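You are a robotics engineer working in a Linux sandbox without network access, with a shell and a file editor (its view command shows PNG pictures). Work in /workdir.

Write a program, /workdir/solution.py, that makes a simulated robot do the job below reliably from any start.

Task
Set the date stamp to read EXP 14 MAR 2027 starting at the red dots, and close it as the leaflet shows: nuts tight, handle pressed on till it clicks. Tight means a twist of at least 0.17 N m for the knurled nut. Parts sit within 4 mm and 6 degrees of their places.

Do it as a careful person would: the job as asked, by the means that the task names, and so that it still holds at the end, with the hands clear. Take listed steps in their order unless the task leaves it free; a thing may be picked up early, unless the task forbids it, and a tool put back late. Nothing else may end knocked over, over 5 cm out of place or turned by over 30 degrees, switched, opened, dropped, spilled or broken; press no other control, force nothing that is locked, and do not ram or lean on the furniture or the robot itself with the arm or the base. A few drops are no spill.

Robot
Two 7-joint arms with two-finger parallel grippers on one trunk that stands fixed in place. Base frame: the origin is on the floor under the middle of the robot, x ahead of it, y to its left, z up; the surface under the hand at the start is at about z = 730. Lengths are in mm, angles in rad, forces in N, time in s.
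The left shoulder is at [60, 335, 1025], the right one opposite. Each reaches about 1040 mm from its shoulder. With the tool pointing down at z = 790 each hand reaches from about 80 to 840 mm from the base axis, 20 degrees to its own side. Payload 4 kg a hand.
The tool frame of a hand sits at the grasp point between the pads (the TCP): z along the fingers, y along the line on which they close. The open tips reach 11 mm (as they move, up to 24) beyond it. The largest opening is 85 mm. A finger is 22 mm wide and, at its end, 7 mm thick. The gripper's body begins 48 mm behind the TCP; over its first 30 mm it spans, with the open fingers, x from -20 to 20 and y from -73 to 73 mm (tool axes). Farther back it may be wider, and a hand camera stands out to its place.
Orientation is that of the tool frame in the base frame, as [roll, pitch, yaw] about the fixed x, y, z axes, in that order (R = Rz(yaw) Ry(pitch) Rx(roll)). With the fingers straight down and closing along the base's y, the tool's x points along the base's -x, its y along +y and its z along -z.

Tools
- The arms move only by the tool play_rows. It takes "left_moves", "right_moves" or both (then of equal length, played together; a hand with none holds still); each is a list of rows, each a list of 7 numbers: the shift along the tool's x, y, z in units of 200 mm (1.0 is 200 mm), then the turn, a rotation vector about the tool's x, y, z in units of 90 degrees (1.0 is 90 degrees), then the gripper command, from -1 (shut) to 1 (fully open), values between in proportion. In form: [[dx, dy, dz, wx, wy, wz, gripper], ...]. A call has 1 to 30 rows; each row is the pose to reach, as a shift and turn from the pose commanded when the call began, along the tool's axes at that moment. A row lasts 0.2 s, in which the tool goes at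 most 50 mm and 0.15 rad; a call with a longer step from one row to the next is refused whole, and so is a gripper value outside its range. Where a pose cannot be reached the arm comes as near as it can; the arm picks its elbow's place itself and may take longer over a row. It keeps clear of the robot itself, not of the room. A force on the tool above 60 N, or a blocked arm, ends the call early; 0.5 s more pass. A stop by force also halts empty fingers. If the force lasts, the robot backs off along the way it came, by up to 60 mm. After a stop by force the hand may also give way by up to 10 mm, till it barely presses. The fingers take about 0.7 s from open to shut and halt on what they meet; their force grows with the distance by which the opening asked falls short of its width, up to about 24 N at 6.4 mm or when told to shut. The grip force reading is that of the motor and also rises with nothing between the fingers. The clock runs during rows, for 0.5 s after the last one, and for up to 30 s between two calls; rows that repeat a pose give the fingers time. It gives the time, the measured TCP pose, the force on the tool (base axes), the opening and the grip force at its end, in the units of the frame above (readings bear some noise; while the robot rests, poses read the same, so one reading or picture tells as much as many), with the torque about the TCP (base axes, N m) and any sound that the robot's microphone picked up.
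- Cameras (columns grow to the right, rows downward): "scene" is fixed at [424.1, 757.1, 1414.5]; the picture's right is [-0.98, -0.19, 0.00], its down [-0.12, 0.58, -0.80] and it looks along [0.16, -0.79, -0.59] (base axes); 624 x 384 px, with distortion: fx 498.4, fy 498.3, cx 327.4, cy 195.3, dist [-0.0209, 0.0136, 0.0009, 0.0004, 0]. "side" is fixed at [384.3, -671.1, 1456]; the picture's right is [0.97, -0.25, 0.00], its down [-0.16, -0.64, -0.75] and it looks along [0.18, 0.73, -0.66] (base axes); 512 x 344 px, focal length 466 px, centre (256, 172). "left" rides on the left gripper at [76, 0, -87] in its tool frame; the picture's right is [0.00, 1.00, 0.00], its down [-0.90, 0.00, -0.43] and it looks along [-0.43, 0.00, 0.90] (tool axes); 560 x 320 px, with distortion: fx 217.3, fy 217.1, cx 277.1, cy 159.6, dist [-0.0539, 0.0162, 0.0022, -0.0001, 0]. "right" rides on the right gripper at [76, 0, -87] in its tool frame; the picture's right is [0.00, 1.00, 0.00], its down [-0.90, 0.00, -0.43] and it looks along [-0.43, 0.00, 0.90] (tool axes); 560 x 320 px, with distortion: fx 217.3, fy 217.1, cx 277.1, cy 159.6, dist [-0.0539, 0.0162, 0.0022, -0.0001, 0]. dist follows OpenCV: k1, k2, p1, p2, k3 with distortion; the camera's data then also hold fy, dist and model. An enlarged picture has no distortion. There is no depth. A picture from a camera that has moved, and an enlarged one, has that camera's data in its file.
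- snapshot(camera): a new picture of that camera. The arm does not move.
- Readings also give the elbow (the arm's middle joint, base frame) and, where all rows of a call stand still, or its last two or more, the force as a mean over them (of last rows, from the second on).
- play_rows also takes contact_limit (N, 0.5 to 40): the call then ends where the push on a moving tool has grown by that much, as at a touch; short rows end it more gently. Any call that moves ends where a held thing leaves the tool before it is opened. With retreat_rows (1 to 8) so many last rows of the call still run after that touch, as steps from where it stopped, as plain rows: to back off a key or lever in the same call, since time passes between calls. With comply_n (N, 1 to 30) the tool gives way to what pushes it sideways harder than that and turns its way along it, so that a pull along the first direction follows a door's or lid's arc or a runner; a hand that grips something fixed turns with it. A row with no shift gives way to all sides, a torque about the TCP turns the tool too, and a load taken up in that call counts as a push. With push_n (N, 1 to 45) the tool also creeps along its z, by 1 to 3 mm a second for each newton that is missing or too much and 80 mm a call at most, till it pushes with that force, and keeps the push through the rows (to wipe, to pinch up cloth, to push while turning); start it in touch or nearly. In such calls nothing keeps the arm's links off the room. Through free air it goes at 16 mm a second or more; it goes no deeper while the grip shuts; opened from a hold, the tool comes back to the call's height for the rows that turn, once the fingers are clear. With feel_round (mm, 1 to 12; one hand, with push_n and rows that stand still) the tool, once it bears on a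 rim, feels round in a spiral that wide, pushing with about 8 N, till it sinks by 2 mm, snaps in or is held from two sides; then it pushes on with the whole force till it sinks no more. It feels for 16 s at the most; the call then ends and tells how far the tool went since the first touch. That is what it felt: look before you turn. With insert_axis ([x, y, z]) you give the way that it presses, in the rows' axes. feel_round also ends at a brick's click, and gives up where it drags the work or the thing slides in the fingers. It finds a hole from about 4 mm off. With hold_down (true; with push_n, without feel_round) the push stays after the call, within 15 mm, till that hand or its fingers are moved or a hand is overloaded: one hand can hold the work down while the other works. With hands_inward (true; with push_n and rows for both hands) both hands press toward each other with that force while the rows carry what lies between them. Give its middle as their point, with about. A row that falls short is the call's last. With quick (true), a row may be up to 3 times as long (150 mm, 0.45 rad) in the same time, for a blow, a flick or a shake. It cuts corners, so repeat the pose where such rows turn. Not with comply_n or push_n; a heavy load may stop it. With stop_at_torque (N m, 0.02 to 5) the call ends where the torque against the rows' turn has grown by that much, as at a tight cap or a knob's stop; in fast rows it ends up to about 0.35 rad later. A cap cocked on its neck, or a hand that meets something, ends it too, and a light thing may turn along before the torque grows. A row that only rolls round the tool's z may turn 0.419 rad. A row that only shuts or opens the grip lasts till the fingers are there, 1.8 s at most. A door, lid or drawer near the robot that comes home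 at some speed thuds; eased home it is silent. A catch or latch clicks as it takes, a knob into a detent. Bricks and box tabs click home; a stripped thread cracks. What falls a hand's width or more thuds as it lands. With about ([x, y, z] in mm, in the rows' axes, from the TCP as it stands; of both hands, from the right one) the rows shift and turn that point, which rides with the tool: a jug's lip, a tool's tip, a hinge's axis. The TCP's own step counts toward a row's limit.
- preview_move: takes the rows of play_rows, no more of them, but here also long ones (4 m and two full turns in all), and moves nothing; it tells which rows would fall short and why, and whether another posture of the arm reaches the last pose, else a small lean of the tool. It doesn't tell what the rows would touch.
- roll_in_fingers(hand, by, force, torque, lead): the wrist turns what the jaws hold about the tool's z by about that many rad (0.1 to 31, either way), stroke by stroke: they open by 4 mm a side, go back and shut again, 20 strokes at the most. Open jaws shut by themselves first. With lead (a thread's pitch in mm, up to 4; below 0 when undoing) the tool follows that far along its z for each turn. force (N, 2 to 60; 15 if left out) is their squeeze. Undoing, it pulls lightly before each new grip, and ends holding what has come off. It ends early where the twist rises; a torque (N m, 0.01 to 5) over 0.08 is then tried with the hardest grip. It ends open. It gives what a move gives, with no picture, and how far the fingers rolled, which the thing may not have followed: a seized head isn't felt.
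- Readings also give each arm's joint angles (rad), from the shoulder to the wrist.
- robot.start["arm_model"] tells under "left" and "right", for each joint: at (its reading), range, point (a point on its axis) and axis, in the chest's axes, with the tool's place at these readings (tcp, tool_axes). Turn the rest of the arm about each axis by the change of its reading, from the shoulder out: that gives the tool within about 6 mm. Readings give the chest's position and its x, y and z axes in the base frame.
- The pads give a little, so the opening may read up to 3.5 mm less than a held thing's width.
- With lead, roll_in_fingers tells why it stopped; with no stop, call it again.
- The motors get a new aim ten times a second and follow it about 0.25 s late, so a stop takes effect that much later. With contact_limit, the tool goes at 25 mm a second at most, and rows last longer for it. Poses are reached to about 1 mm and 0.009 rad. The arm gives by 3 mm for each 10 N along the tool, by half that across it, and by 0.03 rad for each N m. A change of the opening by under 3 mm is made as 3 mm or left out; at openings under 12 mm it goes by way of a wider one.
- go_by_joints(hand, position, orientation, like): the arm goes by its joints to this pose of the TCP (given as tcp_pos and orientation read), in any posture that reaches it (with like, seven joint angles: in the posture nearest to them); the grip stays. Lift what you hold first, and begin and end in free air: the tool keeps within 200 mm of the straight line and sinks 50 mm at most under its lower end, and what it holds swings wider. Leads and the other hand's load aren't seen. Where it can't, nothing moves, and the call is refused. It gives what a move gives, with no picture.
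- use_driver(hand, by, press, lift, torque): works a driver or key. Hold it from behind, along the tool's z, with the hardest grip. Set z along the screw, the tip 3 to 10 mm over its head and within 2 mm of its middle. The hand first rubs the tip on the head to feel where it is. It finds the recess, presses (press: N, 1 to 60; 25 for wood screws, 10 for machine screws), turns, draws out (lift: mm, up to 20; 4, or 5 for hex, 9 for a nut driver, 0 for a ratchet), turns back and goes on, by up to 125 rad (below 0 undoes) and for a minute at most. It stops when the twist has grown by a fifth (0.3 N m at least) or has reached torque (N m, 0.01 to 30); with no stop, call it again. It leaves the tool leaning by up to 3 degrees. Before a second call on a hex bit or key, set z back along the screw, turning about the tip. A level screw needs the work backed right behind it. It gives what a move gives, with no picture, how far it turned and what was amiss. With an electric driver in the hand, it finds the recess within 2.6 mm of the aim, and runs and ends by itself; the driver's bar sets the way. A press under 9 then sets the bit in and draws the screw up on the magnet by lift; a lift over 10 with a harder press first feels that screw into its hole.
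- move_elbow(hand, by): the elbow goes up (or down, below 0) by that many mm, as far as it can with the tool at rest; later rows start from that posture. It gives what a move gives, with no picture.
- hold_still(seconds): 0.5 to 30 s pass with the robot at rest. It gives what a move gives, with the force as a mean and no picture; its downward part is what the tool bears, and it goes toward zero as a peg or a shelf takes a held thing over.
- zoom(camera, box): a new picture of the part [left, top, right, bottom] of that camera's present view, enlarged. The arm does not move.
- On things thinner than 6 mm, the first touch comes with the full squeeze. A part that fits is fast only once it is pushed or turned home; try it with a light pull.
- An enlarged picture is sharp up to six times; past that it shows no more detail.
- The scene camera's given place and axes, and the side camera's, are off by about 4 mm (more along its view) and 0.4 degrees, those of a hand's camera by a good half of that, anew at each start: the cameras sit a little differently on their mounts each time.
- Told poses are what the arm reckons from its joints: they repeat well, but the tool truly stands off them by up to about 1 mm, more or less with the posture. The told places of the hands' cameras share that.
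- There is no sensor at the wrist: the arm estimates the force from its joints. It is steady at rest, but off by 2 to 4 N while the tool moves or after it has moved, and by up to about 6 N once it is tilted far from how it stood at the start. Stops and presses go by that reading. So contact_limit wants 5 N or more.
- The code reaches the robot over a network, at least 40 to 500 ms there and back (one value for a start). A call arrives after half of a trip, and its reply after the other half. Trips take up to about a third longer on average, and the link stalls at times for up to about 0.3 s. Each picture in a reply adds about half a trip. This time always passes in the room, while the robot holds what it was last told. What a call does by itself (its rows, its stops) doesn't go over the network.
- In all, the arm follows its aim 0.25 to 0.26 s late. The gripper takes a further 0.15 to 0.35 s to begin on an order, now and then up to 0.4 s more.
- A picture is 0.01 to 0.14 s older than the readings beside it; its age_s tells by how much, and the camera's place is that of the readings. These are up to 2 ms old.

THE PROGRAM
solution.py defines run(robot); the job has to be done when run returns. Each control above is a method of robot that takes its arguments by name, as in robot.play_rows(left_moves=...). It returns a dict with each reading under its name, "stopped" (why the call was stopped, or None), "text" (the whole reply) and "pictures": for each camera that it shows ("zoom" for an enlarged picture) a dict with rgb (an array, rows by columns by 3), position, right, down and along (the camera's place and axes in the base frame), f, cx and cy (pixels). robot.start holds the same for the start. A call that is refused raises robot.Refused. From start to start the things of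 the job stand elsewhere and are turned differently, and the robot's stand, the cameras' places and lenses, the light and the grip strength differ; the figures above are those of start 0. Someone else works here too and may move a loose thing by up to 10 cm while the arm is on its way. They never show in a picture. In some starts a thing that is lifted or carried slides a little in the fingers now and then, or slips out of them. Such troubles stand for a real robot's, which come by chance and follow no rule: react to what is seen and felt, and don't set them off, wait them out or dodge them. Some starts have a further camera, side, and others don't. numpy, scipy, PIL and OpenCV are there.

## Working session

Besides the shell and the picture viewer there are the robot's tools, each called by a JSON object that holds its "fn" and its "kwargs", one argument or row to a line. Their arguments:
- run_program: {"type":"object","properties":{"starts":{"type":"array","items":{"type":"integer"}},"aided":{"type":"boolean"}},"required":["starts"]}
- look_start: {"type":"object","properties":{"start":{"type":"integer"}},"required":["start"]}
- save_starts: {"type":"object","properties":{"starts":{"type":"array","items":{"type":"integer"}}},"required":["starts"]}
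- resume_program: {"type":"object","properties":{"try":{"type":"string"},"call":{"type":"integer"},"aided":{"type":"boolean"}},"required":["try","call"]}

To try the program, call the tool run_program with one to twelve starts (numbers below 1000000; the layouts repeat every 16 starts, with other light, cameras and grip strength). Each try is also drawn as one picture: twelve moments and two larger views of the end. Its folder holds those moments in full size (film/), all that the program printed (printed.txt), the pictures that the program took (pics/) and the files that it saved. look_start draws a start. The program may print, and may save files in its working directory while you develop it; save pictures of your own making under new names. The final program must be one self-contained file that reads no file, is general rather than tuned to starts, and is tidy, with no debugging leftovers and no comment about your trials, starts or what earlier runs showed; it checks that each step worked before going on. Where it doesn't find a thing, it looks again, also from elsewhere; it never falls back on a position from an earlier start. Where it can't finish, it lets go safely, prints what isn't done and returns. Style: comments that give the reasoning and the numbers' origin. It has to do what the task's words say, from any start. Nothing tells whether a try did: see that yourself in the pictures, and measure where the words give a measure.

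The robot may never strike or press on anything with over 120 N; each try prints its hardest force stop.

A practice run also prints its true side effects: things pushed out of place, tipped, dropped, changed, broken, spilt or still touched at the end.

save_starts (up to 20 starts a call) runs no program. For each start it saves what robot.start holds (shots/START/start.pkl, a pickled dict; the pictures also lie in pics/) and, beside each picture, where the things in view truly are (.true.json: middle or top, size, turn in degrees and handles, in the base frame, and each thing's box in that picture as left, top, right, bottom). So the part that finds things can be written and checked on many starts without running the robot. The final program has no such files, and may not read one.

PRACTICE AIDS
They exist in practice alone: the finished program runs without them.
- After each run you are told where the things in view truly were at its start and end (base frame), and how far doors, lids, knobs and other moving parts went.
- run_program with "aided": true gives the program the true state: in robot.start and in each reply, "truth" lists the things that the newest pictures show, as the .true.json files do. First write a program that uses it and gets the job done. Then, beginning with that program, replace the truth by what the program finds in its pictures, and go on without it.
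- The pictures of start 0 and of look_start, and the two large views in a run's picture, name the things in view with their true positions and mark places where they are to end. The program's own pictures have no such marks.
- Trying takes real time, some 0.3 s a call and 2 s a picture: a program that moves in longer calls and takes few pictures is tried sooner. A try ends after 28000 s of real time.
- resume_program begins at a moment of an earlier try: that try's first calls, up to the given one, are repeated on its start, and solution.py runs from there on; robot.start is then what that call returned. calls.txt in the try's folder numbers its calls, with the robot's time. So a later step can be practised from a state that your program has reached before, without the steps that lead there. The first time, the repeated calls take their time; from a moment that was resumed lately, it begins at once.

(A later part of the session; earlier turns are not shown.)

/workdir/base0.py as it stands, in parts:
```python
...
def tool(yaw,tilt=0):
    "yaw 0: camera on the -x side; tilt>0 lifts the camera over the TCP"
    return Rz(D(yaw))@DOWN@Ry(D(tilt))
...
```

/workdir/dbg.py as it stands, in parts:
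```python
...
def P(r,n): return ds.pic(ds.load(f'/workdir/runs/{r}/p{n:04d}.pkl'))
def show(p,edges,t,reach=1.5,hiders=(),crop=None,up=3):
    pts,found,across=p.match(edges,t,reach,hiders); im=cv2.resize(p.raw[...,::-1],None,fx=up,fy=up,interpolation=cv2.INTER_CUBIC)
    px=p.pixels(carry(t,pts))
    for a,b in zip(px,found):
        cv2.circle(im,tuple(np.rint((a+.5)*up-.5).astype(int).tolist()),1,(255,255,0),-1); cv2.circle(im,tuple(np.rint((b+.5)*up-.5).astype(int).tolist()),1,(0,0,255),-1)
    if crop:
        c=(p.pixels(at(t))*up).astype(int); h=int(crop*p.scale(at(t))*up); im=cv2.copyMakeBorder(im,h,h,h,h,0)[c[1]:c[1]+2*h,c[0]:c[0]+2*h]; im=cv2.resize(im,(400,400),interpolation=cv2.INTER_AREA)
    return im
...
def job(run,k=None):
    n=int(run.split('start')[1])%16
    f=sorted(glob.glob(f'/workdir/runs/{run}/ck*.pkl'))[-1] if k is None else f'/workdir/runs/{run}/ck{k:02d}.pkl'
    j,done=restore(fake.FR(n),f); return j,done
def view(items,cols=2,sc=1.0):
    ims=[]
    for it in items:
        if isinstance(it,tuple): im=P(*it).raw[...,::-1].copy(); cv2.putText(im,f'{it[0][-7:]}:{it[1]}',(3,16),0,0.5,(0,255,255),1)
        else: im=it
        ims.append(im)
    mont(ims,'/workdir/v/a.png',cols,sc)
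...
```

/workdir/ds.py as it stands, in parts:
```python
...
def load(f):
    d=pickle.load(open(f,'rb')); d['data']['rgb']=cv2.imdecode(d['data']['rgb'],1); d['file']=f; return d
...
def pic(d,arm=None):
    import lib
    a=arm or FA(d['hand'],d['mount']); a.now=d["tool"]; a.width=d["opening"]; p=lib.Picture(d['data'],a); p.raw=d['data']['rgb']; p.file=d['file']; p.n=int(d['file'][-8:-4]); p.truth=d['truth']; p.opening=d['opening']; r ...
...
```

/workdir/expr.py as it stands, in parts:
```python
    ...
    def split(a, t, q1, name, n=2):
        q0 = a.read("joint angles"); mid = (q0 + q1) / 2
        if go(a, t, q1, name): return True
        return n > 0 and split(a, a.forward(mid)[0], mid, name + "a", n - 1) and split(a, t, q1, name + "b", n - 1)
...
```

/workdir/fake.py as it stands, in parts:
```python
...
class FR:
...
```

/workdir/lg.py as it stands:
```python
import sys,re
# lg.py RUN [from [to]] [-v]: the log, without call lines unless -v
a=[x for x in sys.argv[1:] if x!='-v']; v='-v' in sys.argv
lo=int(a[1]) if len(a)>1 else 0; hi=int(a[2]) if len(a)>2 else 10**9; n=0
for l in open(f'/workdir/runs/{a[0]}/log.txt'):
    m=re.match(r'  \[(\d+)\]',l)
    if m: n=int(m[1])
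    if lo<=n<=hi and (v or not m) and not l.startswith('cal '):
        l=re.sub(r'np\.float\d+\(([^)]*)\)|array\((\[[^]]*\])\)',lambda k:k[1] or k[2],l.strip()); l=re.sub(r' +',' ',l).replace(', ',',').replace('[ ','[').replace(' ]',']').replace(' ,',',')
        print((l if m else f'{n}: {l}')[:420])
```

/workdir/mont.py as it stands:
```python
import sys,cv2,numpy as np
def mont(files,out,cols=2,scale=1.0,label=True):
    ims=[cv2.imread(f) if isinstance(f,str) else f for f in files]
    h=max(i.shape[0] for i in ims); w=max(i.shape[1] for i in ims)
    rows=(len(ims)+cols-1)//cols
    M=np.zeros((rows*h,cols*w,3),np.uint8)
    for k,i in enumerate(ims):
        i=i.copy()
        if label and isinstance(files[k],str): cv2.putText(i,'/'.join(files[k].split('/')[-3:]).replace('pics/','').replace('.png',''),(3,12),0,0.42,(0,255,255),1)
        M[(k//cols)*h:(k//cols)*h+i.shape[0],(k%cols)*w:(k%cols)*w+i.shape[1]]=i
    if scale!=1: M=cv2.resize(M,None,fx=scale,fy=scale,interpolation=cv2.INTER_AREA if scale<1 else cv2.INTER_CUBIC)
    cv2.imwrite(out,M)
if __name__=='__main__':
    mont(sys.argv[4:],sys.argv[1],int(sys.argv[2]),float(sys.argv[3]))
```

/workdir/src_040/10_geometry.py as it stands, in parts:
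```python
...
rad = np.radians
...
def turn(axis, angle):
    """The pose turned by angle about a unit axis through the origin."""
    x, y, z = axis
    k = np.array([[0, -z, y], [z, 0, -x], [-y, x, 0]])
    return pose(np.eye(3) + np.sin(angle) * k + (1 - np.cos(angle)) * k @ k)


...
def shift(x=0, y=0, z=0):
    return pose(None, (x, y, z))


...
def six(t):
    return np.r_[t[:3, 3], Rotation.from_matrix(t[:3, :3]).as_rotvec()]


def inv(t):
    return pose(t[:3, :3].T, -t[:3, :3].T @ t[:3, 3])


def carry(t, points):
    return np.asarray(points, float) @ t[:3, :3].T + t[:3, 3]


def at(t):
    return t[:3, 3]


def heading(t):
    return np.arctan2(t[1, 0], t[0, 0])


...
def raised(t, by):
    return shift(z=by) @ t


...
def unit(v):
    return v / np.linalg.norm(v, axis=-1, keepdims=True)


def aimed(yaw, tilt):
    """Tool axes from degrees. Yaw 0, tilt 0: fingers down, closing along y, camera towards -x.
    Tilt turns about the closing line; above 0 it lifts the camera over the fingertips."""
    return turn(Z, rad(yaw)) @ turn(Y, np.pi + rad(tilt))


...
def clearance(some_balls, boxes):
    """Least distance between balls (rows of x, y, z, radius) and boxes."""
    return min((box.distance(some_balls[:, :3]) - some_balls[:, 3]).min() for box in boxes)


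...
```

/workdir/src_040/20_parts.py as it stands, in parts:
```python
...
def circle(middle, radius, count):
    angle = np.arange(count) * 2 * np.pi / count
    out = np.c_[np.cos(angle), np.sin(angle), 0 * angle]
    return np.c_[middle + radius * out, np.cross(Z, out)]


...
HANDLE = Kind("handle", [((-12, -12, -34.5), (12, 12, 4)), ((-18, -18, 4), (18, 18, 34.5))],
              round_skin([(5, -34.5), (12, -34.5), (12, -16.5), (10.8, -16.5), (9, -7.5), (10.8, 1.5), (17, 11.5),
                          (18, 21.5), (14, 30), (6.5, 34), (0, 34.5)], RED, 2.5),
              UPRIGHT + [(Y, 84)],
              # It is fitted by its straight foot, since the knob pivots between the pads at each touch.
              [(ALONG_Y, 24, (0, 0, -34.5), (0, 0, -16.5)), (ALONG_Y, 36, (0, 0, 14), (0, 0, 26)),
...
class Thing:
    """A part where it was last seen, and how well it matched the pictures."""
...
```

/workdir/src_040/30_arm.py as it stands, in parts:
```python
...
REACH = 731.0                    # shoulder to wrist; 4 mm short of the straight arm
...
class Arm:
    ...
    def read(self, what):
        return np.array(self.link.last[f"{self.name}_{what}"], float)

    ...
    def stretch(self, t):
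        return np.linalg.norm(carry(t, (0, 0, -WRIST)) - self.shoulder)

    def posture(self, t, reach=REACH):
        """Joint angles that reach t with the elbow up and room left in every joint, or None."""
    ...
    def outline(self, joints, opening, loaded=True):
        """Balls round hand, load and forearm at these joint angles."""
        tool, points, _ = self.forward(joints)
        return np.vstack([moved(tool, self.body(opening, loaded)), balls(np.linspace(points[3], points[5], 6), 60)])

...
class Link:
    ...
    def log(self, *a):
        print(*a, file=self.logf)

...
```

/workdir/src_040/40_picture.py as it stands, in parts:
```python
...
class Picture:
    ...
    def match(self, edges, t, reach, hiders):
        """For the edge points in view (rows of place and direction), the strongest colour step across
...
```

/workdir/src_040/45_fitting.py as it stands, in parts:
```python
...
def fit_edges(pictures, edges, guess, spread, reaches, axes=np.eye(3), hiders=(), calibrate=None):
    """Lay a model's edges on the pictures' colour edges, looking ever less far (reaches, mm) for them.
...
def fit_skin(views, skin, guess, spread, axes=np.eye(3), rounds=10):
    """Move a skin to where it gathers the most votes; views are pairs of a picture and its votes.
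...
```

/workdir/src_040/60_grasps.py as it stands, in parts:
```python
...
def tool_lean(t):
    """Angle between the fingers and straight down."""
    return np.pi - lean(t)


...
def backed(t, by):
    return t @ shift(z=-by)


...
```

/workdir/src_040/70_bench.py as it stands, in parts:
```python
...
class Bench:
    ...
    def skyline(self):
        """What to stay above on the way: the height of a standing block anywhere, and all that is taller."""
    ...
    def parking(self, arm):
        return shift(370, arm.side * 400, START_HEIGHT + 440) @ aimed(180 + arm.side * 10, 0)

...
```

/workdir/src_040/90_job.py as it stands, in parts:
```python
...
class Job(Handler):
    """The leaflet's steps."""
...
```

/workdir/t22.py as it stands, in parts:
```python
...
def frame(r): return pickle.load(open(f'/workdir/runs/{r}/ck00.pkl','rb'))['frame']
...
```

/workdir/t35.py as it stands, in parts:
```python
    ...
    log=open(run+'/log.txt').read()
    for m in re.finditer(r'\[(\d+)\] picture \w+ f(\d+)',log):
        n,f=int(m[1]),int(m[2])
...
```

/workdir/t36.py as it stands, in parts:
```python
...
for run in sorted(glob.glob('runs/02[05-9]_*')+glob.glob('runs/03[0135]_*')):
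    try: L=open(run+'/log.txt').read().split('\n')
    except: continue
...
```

View /workdir/v/a.png

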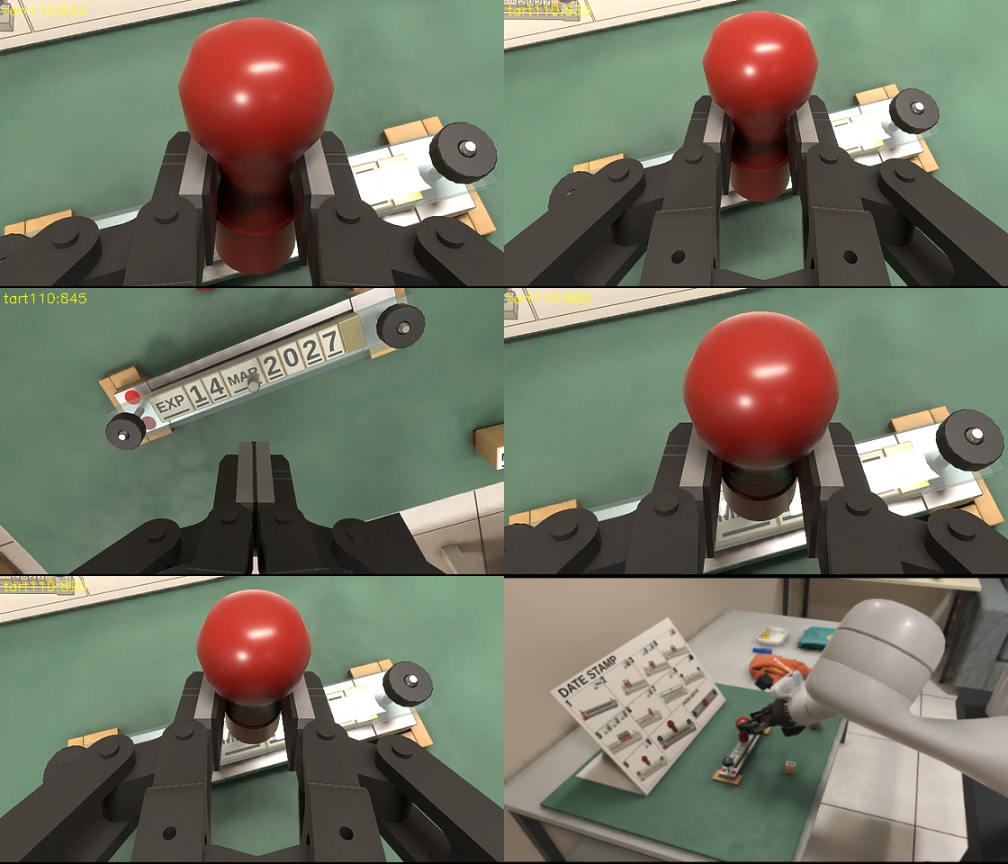

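```bash
cd /workdir && cat fake.py; cat > t37.py <<'E'
from dbg import *
import fake
def diag(j,arm,goal,start):
    boxes=j.skyline()
    def above(t,by):
        inward=unit((arm.shoulder-at(t))*(1,1,0))
        return next((h for back in range(0,200,20) if arm.stretch(h:=shift(*back*inward+by*Z)@t)<REACH-10),t)
    room=lambda q: clearance(arm.outline(q,arm.width),boxes)
    which=lambda q: int(np.argmin([clearance(arm.outline(q,arm.width),[b]) for b in boxes]))
    P_=dict(now=arm.now,up=above(arm.now,50),high=above(arm.now,150),park=j.parking(arm),high_over=above(goal,150),over=above(goal,50),goal=goal)
    Q={k:arm.posture(t) for k,t in P_.items()}
    for k,q in Q.items(): print(k,at(P_[k]).round(),round(arm.stretch(P_[k])),None if q is None else (q.round(2),round(room(q)),which(q)))
    for a,b in (('now','goal'),('now','up'),('up','goal'),('up','over'),('now','high'),('high','high_over'),('high','park')):
        if Q[a] is not None and Q[b] is not None: print(a,b,[round(room(q)) for q in np.linspace(Q[a],Q[b],14)])
def place(j,arm,t,w):
    j.link.last=dict(j.link.last); j.link.last[arm.name+'_tcp_pos']=at(t); j.link.last[arm.name+'_orientation']=Rotation.from_matrix(t[:3,:3]).as_euler('xyz'); j.link.last[arm.name+'_width']=w
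if __name__=='__main__':
    j=Job(fake.FR(108%16)); arm=j.arms[0]; j.frame=shift(624.14,-3.61,761.17)@turn(Z,rad(.19))
    place(j,arm,P('040_start108',22).tool,85.3); print(np.degrees([heading(arm.now),tool_lean(arm.now)])); diag(j,arm,j.parking(arm),None)
    j,_=job('040_start110'); arm=j.arms[0]; t=P('040_start110',890).tool; t[:3,3]=(669.4,81.7,864.9); place(j,arm,t,44.5)
    j.things=[x for x in j.things if x.kind is not HANDLE]; j.fitted.append(Thing(HANDLE,j.frame@shift(z=61)))
    pt=carry(j.frame,(0,0,95.5)); away=np.degrees(np.arctan2(*(pt-arm.shoulder)[1::-1]))
    print(np.degrees([heading(arm.now),tool_lean(arm.now)])); diag(j,arm,raised(backed(shift(*pt)@aimed(away+180,0),24.5),25),None)
    print(arm.limits)
E
python3 t37.py
```

```text
import pickle,numpy as np
from scipy.spatial.transform import Rotation as R
class FR:
    class Refused(Exception): pass
    def __init__(s,n): s.start=pickle.load(open(f'/workdir/shots/{n}/start.pkl','rb'))
[-0.23 45.21]
now [529.  -3. 819.] 421 (array([ 0.72,  0.8 , -0.3 ,  1.96,  1.8 ,  0.81, -2.5 ]), 21, 0)
up [529.  -3. 869.] 426 (array([ 0.72,  0.69, -0.3 ,  1.94,  1.65,  0.78, -2.33]), 56, 4)
high [529.  -3. 969.] 451 (array([ 0.71,  0.48, -0.3 ,  1.85,  1.31,  0.78, -1.92]), 132, 3)
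park [ 370.  400. 1170.] 554 (array([-0.52,  0.02, -0.3 ,  1.44,  0.01,  1.68,  0.04]), 24, 1)
high_over [ 370.  400. 1320.] 683 None
over [ 370.  400. 1220.] 596 (array([-0.51,  0.05, -0.3 ,  1.26,  0.01,  1.84,  0.03]), 24, 1)
goal [ 370.  400. 1170.] 554 (array([-0.52,  0.02, -0.3 ,  1.44,  0.01,  1.68,  0.04]), 24, 1)
now goal [21, 52, 33, -6, -26, -26, -16, 10, 32, 17, 9, 9, 14, 24]
now up [21, 25, 29, 33, 34, 36, 37, 39, 42, 44, 47, 50, 53, 56]
up goal [56, 84, 53, 13, -21, -7, -10, 17, 45, 27, 18, 15, 18, 24]
up over [56, 91, 59, 21, -11, 1, 14, 43, 45, 27, 18, 15, 17, 24]
now high [21, 33, 37, 44, 52, 62, 72, 82, 93, 104, 115, 123, 128, 132]
high park [132, 134, 96, 56, 21, 41, 19, 32, 54, 50, 37, 29, 25, 24]
[-14.32  54.77]
now [669.  82. 865.] 412 (array([-0.13,  1.03, -0.95,  1.97,  2.42,  0.97, -2.09]), -5, 20)
up [669.  82. 915.] 417 (array([ 0.26,  0.66, -0.3 ,  1.97,  2.5 ,  0.53, -2.56]), 31, 20)
high [ 669.   82. 1015.] 445 (array([ 0.25,  0.46, -0.3 ,  1.87,  1.98,  0.33, -2.05]), 131, 20)
park [ 370.  400. 1170.] 554 (array([-0.52,  0.02, -0.3 ,  1.44,  0.01,  1.68,  0.04]), 223, 3)
high_over [ 640.   98. 1057.] 714 (array([ 0.31,  0.87, -0.3 ,  0.5 ,  0.23,  1.79, -0.07]), 173, 20)
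over [677.  82. 957.] 709 (array([ 0.31,  1.  , -0.3 ,  0.55,  0.25,  1.61, -0.07]), 72, 20)
goal [696.  75. 907.] 713 (array([ 0.31,  1.1 , -0.3 ,  0.51,  0.27,  1.56, -0.07]), 22, 20)
now goal [-5, -9, -3, 17, 11, 13, 16, 16, 19, 20, 11, 9, -4, 22]
now up [-5, -4, -7, -8, -9, -10, -9, -9, -4, 1, 7, 14, 22, 31]
up goal [31, 56, 84, 99, 111, 111, 108, 108, 96, 74, 55, 35, 10, 22]
up over [31, 61, 92, 111, 127, 126, 126, 129, 122, 105, 89, 68, 56, 72]
now high [-5, -5, -4, -3, 0, 3, 12, 24, 37, 53, 70, 88, 109, 131]
high high_over [131, 160, 186, 203, 195, 190, 190, 194, 200, 183, 167, 158, 160, 173]
high park [131, 167, 218, 260, 267, 273, 279, 285, 289, 290, 267, 250, 240, 223]
[[-3.05  3.05]
 [-2.2   2.2 ]
 [-3.05  3.05]
 [ 0.03  2.53]
 [-3.05  3.05]
 [-2.04  2.04]
 [-3.05  3.05]]
```

```bash
cd /workdir && for r in runs/035_* runs/040_*; do echo "${r:5} $(python3 lg.py ${r:5} | awk '/done 13/,0' | grep -E 'held|seat|follow|pressed|MISSED|pick' | sed -E 's/^[0-9]+: //; s/^pick handle (left|right).*\[[-0-9. ]* ([0-9.]+)\] [0-9.]+ (\[[^]]*\]) .*/PICK\2\3/; s/^seat \[[^ ]+ +[^ ]+ +([^]]*)\].*/s\1/; s/follow /f/; s/held \(\[([^,]*),([^,]*),[^]]*\],\[[^]]*\],([^)]*)\)/h(\1,\2|\3)/; s/pressed /P/' | tr '\n' ' ' | cut -c1-420)"; done
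```

```text
035_start100 PICK6.[-16.7 0. 20.] PICK29.[-13.7 0. 29.6] h(5.95,-0.3|0.79) PICK55.[12. 0. -8.6] h(1.39,0.32|0.56) s1.3 
035_start101 PICK29.[-16.8 0. 25.1] h(1.98,1.15|0.79) PICK55.[12. 0. -8.6] h(-1.77,-0.76|0.57) s16.7 s1.4 P15 -0.8 
035_start102 PICK6.[-16.7 0. 20.] PICK29.[-13.7 0. 29.6] h(0.87,-0.2|0.87) PICK55.[12. 0. -8.6] h(-0.41,0.63|0.56) s1. P15 -2.4 
035_start103 PICK29.[-13.7 0. 29.6] h(3.56,1.04|0.81) PICK55.[12. 0. -8.6] h(-0.09,-0.63|0.46) s16.2 s1.3 P15 -0.8 
035_start92 PICK29.[-13.7 0. 29.6] MISSED the handle left the fingers PICK29.[-13.7 0. 29.6] h(4.34,0.06|0.8) PICK55.[12. 0. -8.6] h(-2.2,-0.13|0.52) s15.71 s0.91 P15 -1.4 
035_start93 PICK29.[-13.7 0. 29.6] h(2.92,0.17|0.76) PICK55.[12. 0. -8.6] h(-1.44,0.74|0.56) s2.2 P15 -0.2 
035_start94 
035_start95 PICK29.[-13.7 0. 29.6] h(3.34,-0.63|0.8) PICK55.[12. 0. -8.6] h(-2.48,-0.21|0.56) s1.61 P15 -0.1 P25 -0.9 
035_start96 PICK6.[-17.1 0. -21.9] PICK29.[-13.7 0. 29.6] h(4.55,0.64|0.86) PICK55.[12. 0. -8.6] MISSED the left arm found no clear way PICK55.[12. 0. -8.6] h(-3.14,0.15|0.58) s16.8 s16.8 s16.8 s16.7 s16.4 s16.6 s16.5 s16.6 s16.8 s16. s16.5 s16.1 s16.5 s16. s16.4 s16.2 s16. s1.1 
035_start97 PICK6.[-16.3 0. 23.5] PICK29.[-13.7 0. 29.6] h(2.45,0.27|0.75) PICK55.[12. 0. -8.6] h(0.65,0.54|0.51) s1.65e+01 s16.4 s16.3 s1.61e+01 s16.2 s1.3 
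035_start98 
035_start99 PICK29.[-13.7 0. 29.6] h(2.77,0.66|0.84) PICK55.[12. 0. -8.6] h(3.31,1.08|0.57) s1.3 P15 -1.3 
040_start104 PICK6.[-16.3 0. 23.5] PICK29.[-13.7 0. 29.6] h(3.79,-0.13|0.65) PICK55.[12. 0. -8.6] h(-0.73,-0.98|0.47) s16. s1.2 P15 -0.8 
040_start105 PICK6.[-17.5 0. -25.5] PICK29.[-13.7 0. 29.6] h(2.82,-0.14|0.84) PICK55.[12. 0. -8.6] MISSED the handle left the fingers PICK29.[-13.7 0. 29.6] h(4.52,-0.04|0.86) PICK55.[12. 0. -8.6] h(-1.55,-1.37|0.54) s16.9 s16.9 s16.7 s16.7 s16.4 s16.6 s16.5 s1.8 P15 -0.5 P25 -1.2 
040_start106 PICK6.[-16.7 0. 20.] PICK29.[-13.7 0. 29.6] h(1.9,0.11|0.75) PICK55.[12. 0. -8.6] MISSED the handle left the fingers PICK29.[-13.7 0. 29.6] h(4.42,0.52|0.87) PICK55.[12. 0. -8.6] h(-1.47,-0.35|0.55) s1.6 
040_start107 PICK13.[-13.2 -2.8 0.] PICK29.[-13.7 0. 29.6] h(4.77,-1.62|0.56) PICK55.[12. 0. -8.6] h(-1.8,-0.06|0.59) s1.2 P15 0.1 P25 -0.9 
040_start108 
040_start109 PICK29.[-13.7 0. 29.6] h(2.97,-0.89|0.76) PICK55.[12. 0. -8.6] h(-1.71,-0.28|0.53) s15.8 s1.2 P15 -1.3 P25 -2.3 
040_start110 PICK29.[-13.7 0. 29.6] h(3.81,1.23|0.79) PICK55.[12. 0. -8.6] h(-0.54,-0.1|0.63) s4.99 f5.1 MISSED the handle does not stand on the pin PICK29.[-13.7 0. 29.6] h(0.6,0.73|0.78) PICK55.[12. 0. -8.6] h(0.58,1.2|0.39) s23.1 s23. s23.2 s22.9 s23.2 s22.5 s22.5 s22.6 s22.7 s22. s22.8 s21.9 s22.3 s21.7 s22.3 s21.8 s22. s12.4 f12.0 s10.5 f9.8 f8.6 f8.3 MISSED the left arm found no clear way MISSED the left arm found no clear 
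040_start111 PICK29.[-13.7 0. 29.6] h(1.69,-1.27|0.82) PICK55.[12. 0. -8.6] h(-1.67,0.69|0.55) s1.4 P15 -0.7 
040_start112 PICK6.[-17.1 0. -21.9] PICK29.[-13.7 0. 29.6] h(3.36,1.25|0.8) PICK55.[12. 0. -8.6] MISSED the left arm found no clear way PICK55.[12. 0. -8.6] h(-1.45,1.67|0.53) s1.62e+01 s16.5 s1.6e+01 s16. s16. s15.9 s16. s16.1 s1.59e+01 s15.8 s15.7 s1.1 P15 -1.0 
040_start113 PICK6.[-16.3 0. 23.5] PICK29.[-13.7 0. 29.6] h(-1.12,-1.17|0.82) PICK55.[12. 0. -8.6] h(1.04,1.27|0.5) s1.3 P15 0.1 P25 -0.7 
040_start114 PICK29.[-13.7 0. 29.6] h(1.2,0.41|0.81) PICK55.[12. 0. -8.6] h(-0.67,-0.1|0.54) s2. P15 -0.4 P25 -1.4 
040_start115 PICK29.[-13.7 0. 29.6] h(1.42,-0.21|0.71) PICK55.[12. 0. -8.6] h(0.49,-0.26|0.58) s0.4 P15 -0.8 
```

```bash
cd /workdir && python3 -c "
from dbg import *
view([('040_start110',k) for k in (823,825,832,883,885,889)],3,0.65)
"
```

```text
Traceback (most recent call last):
  File "<string>", line 3, in <module>
    view([('040_start110',k) for k in (823,825,832,883,885,889)],3,0.65)
    ~~~~^^^^^^^^^^^^^^^^^^^^^^^^^^^^^^^^^^^^^^^^^^^^^^^^^^^^^^^^^^^^^^^^
  File "/workdir/dbg.py", line 26, in view
    if isinstance(it,tuple): im=P(*it).raw[...,::-1].copy(); cv2.putText(im,f'{it[0][-7:]}:{it[1]}',(3,16),0,0.5,(0,255,255),1)
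                                ~^^^^^
  File "/workdir/dbg.py", line 5, in P
    def P(r,n): return ds.pic(ds.load(f'/workdir/runs/{r}/p{n:04d}.pkl'))
                              ~~~~~~~^^^^^^^^^^^^^^^^^^^^^^^^^^^^^^^^^^^
  File "/workdir/ds.py", line 3, in load
    d=pickle.load(open(f,'rb')); d['data']['rgb']=cv2.imdecode(d['data']['rgb'],1); d['file']=f; return d
                  ~~~~^^^^^^^^
FileNotFoundError: [Errno 2] No such file or directory: '/workdir/runs/040_start110/p0825.pkl'
```

View /workdir/v/a.png

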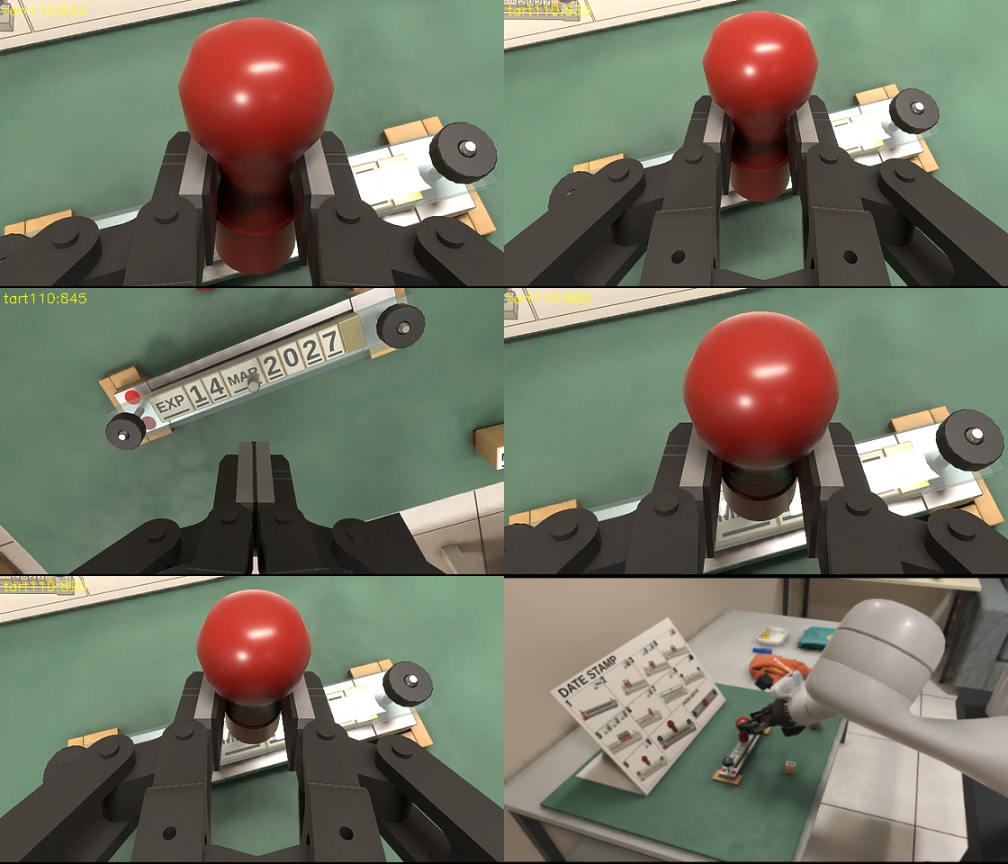

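```bash
cd /workdir && cat > t38.py <<'E'
from dbg import *
import re,glob,pickle
OUT=[(12,-34.5),(12,-16.5),(10.8,-16.5),(9,-7.5),(10.8,1.5),(17,11.5),(18,21.5),(14,30),(6.5,34)]
def silhouette(outline,eye):
    rings=np.vstack([np.linspace(a,b,1+int(abs(b[1]-a[1])/1.5),endpoint=False) for a,b in zip(outline,outline[1:])])
    edges=np.vstack([circle(z*Z,r,int(5*r)) for r,z in rings])
    rays=edges[:,:3]-eye
    cuts=eye[:2]+rays[:,None,:2]*((rings[:,1]-eye[2])/rays[:,2:])[...,None]
    return edges[(np.linalg.norm(cuts,axis=2)>rings[:,0]-0.05).all(1)]
def cases():
    for run in sorted(glob.glob('runs/035_*')+glob.glob('runs/040_*')+glob.glob('runs/039_*')):
        L=open(run+'/log.txt').read().split('\n')
        for i,l in enumerate(L):
            if l.startswith('held (') and L[i+2].startswith('local'):
                n=int(re.match(r'  \[(\d+)\]',L[i-1])[1]); d=ds.load(f'{run}/p{n:04d}.pkl')
                if d['held'][0]!='handle': continue
                num=lambda s:np.array([float(x) for x in re.findall(r'-?\d+\.?\d*(?:e[-+]\d+)?',re.sub(r'np\.float\d+','',s))])
                seats=[]
                for m in L[i+3:]:
                    if m.startswith('seat'): seats.append(num(m))
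                    if m.startswith(('over','MISSED')): break
                yield run[5:],n,d,num(l),seats
if __name__=='__main__':
  ims=[]
  for r,n,d,h,seats in cases():
    p=ds.pic(d); tool=p.tool; taken=tool@d['held'][1]; axes=np.c_[unit(np.cross(tool[:3,1],Z)),tool[:3,1],Z]
    j,_=job(r,13)
    t=taken
    for k in range(2):
        e=silhouette(OUT,carry(inv(t),at(p.camera)))
        t,share=fit_edges([p],e,t if k else taken,(2,0.5,1.5,0,0.08,0),(3.5,2,1,0.7) if k==0 else (1.5,1,0.7),axes)
    foot=(carry(t,(0,0,-34.5))-carry(taken,(0,0,-34.5)))@axes
    s=seats[-1]; moved_=(j.frame[:3,:3]@np.r_[s[:2]+s[3:5],0])@axes
    true=h[:2]-moved_[:2]
    print(r,n,'old',h[:2],'true',true.round(1),'new',foot.round(1),'pivot',np.degrees(six(t@inv(taken))[3:]@axes)[1].round(1),'share',round(share,2),len(seats),s[2].round(1))
    ims.append(show(p,e,t,1.5,crop=45,up=2))
  view(ims[:12],4,0.75)
E
python3 t38.py
```

```text
035_start100 558 old [1.39 0.32] true [2.6 0.1] new [ 2.  -0.1 -2. ] pivot -1.0 share 0.83 1 1.3
035_start101 519 old [-1.77 -0.76] true [-0.5 -0.1] new [-0.4 -0.5 -1.5] pivot -0.9 share 0.8 2 1.4
035_start102 468 old [-0.41  0.63] true [-0.1  0.7] new [ 0.4  0.2 -1.7] pivot -0.1 share 0.75 1 1.0
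035_start103 542 old [-0.09 -0.63] true [0.5 0.7] new [ 0.9  0.8 -2.4] pivot -0.0 share 0.81 2 1.3
035_start92 542 old [-2.2  -0.13] true [-1.3  0.9] new [-1.6  0.8 -1. ] pivot 0.4 share 0.87 2 0.9
035_start93 515 old [-1.44  0.74] true [-0.7  0.5] new [-0.6  0.1 -2.2] pivot -0.5 share 0.92 1 2.2
035_start95 560 old [-2.48 -0.21] true [-2.1 -0.3] new [-1.5  0.1 -1.9] pivot -0.4 share 0.91 1 1.6
035_start96 751 old [-3.14  0.15] true [-0.  -0.5] new [ 1.   0.4 -2.3] pivot -3.8 share 0.86 18 1.1
035_start97 495 old [0.65 0.54] true [2.6 0.1] new [ 2.8  0.1 -2.3] pivot -1.0 share 0.86 6 1.3
035_start99 468 old [3.31 1.08] true [3.9 1.2] new [ 2.5  0.3 -2. ] pivot -0.8 share 0.85 1 1.3
039_start94 563 old [0.33 0.57] true [ 1.5 -0.2] new [2.6 0.5 0.1] pivot 0.4 share 0.61 7 1.3
040_start104 757 old [-0.73 -0.98] true [-0.2  0.6] new [-0.9 -0.3 -2. ] pivot -0.4 share 0.71 2 1.2
040_start105 607 old [-1.55 -1.37] true [-0.   0.7] new [ 0.2 -0.6 -0.3] pivot 0.6 share 0.47 8 1.8
040_start106 606 old [-1.47 -0.35] true [-0.6 -0.2] new [-0.3 -0.5 -2.1] pivot -0.7 share 0.8 1 1.6
040_start107 535 old [-1.8  -0.06] true [-1.6 -0.4] new [-0.2  1.  -1.2] pivot -0.8 share 0.68 1 1.2
040_start109 605 old [-1.71 -0.28] true [-0.1  0.5] new [-0.3 -1.2 -0.8] pivot -0.1 share 0.84 2 1.2
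040_start110 832 old [-0.54 -0.1 ] true [-1.2 -0. ] new [ 5.7  0.4 -0.3] pivot -8.2 share 0.48 1 5.0
040_start110 889 old [0.58 1.2 ] true [ 1.9 -0.1] new [ 4.9  0.9 -0.8] pivot -5.0 share 0.46 19 10.5
040_start111 510 old [-1.67  0.69] true [-1.2  0.2] new [-1.2  0.6 -2.4] pivot -0.2 share 0.86 1 1.4
040_start112 633 old [-1.45  1.67] true [0.1 0.1] new [ 0.4  1.2 -1.3] pivot -0.3 share 0.82 12 1.1
040_start113 492 old [1.04 1.27] true [1.7 0.6] new [ 1.8  0.6 -2.4] pivot -0.7 share 0.8 1 1.3
040_start114 582 old [-0.67 -0.1 ] true [-1.  -0.2] new [ 0.3  0.  -2.4] pivot -0.4 share 0.81 1 2.0
040_start115 492 old [ 0.49 -0.26] true [ 0.8 -0.3] new [ 0.9 -0.1 -1.4] pivot -0.2 share 0.82 1 0.4
```

View /workdir/v/a.png

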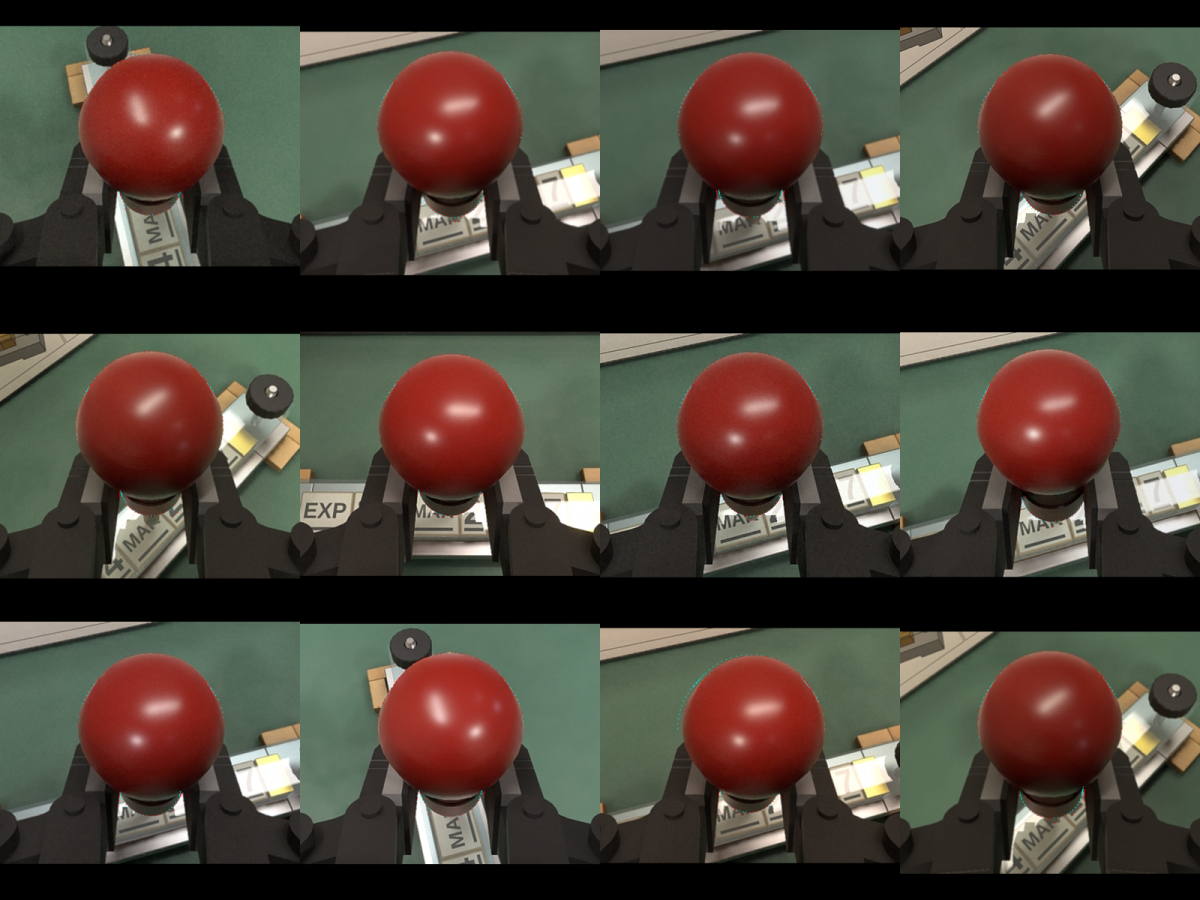

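```bash
cd /workdir && cat > t39.py <<'E'
from t38 import *
def fit(p,out,guess,spread,axes):
    best=[]
    for reaches in ((3.5,2,1,0.7),):
        t=guess
        for rr in (reaches,(1.5,1,0.7)):
            e=silhouette(out,carry(inv(t),at(p.camera)))
            t,share=fit_edges([p],e,t,spread,rr,axes)
    return t,share,e
C=list(cases())
for d_ in (0.25,0.45):
  out=[(r-d_,z) for r,z in OUT]; R=[]
  for r,n,d,h,seats in C:
    p=ds.pic(d); tool=p.tool; taken=tool@d['held'][1]; axes=np.c_[unit(np.cross(tool[:3,1],Z)),tool[:3,1],Z]
    j,_=job(r,13)
    g,_,_=fit_skin([(p,p.votes)],HANDLE.skin,taken,(2,0.5,0,0,0,0),axes,14)
    t,share,e=max((fit(p,out,s,(2,0.5,1.5,0,0.06,0),axes) for s in (taken,g)),key=lambda f:f[1])
    foot=(carry(t,(0,0,-34.5))-carry(taken,(0,0,-34.5)))@axes
    s=seats[-1]; true=h[:2]-((j.frame[:3,:3]@np.r_[s[:2]+s[3:5],0])@axes)[:2]
    R.append([*(foot[:2]-true),foot[2],np.degrees(six(t@inv(taken))[3:]@axes)[1],share])
    if share<0.72: print('  ',r,n,np.round(R[-1],2))
  R=np.array(R); ok=R[:,4]>0.6; print(d_,'mean',R[ok].mean(0),'sd',R[ok].std(0),ok.sum())
E
python3 t39.py; python3 -c "
from dbg import *
view([('040_start105',607),('040_start107',535),('039_start94',563),('040_start104',757)],2,0.8)"
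```

```text
   040_start105 607 [ 0.51 -1.77 -1.59 -0.72  0.71]
   040_start110 832 [ 7.28  0.37  0.4  -8.17  0.51]
   040_start110 889 [ 3.31  1.13 -0.65 -5.55  0.47]
0.25 mean [ 0.61 -0.06 -0.93 -0.61  0.81] sd [0.63 0.84 0.46 0.76 0.05] 21
   040_start104 757 [ 0.13 -0.94 -0.28 -0.4   0.7 ]
   040_start105 607 [ 0.9  -1.75 -0.71 -0.7   0.7 ]
   040_start110 832 [ 7.42  0.21  0.12 -8.9   0.51]
   040_start110 889 [-2.58  0.91 -0.51  0.81  0.55]
0.45 mean [ 0.97 -0.06 -0.14 -0.61  0.8 ] sd [0.63 0.84 0.43 0.74 0.05] 21
```

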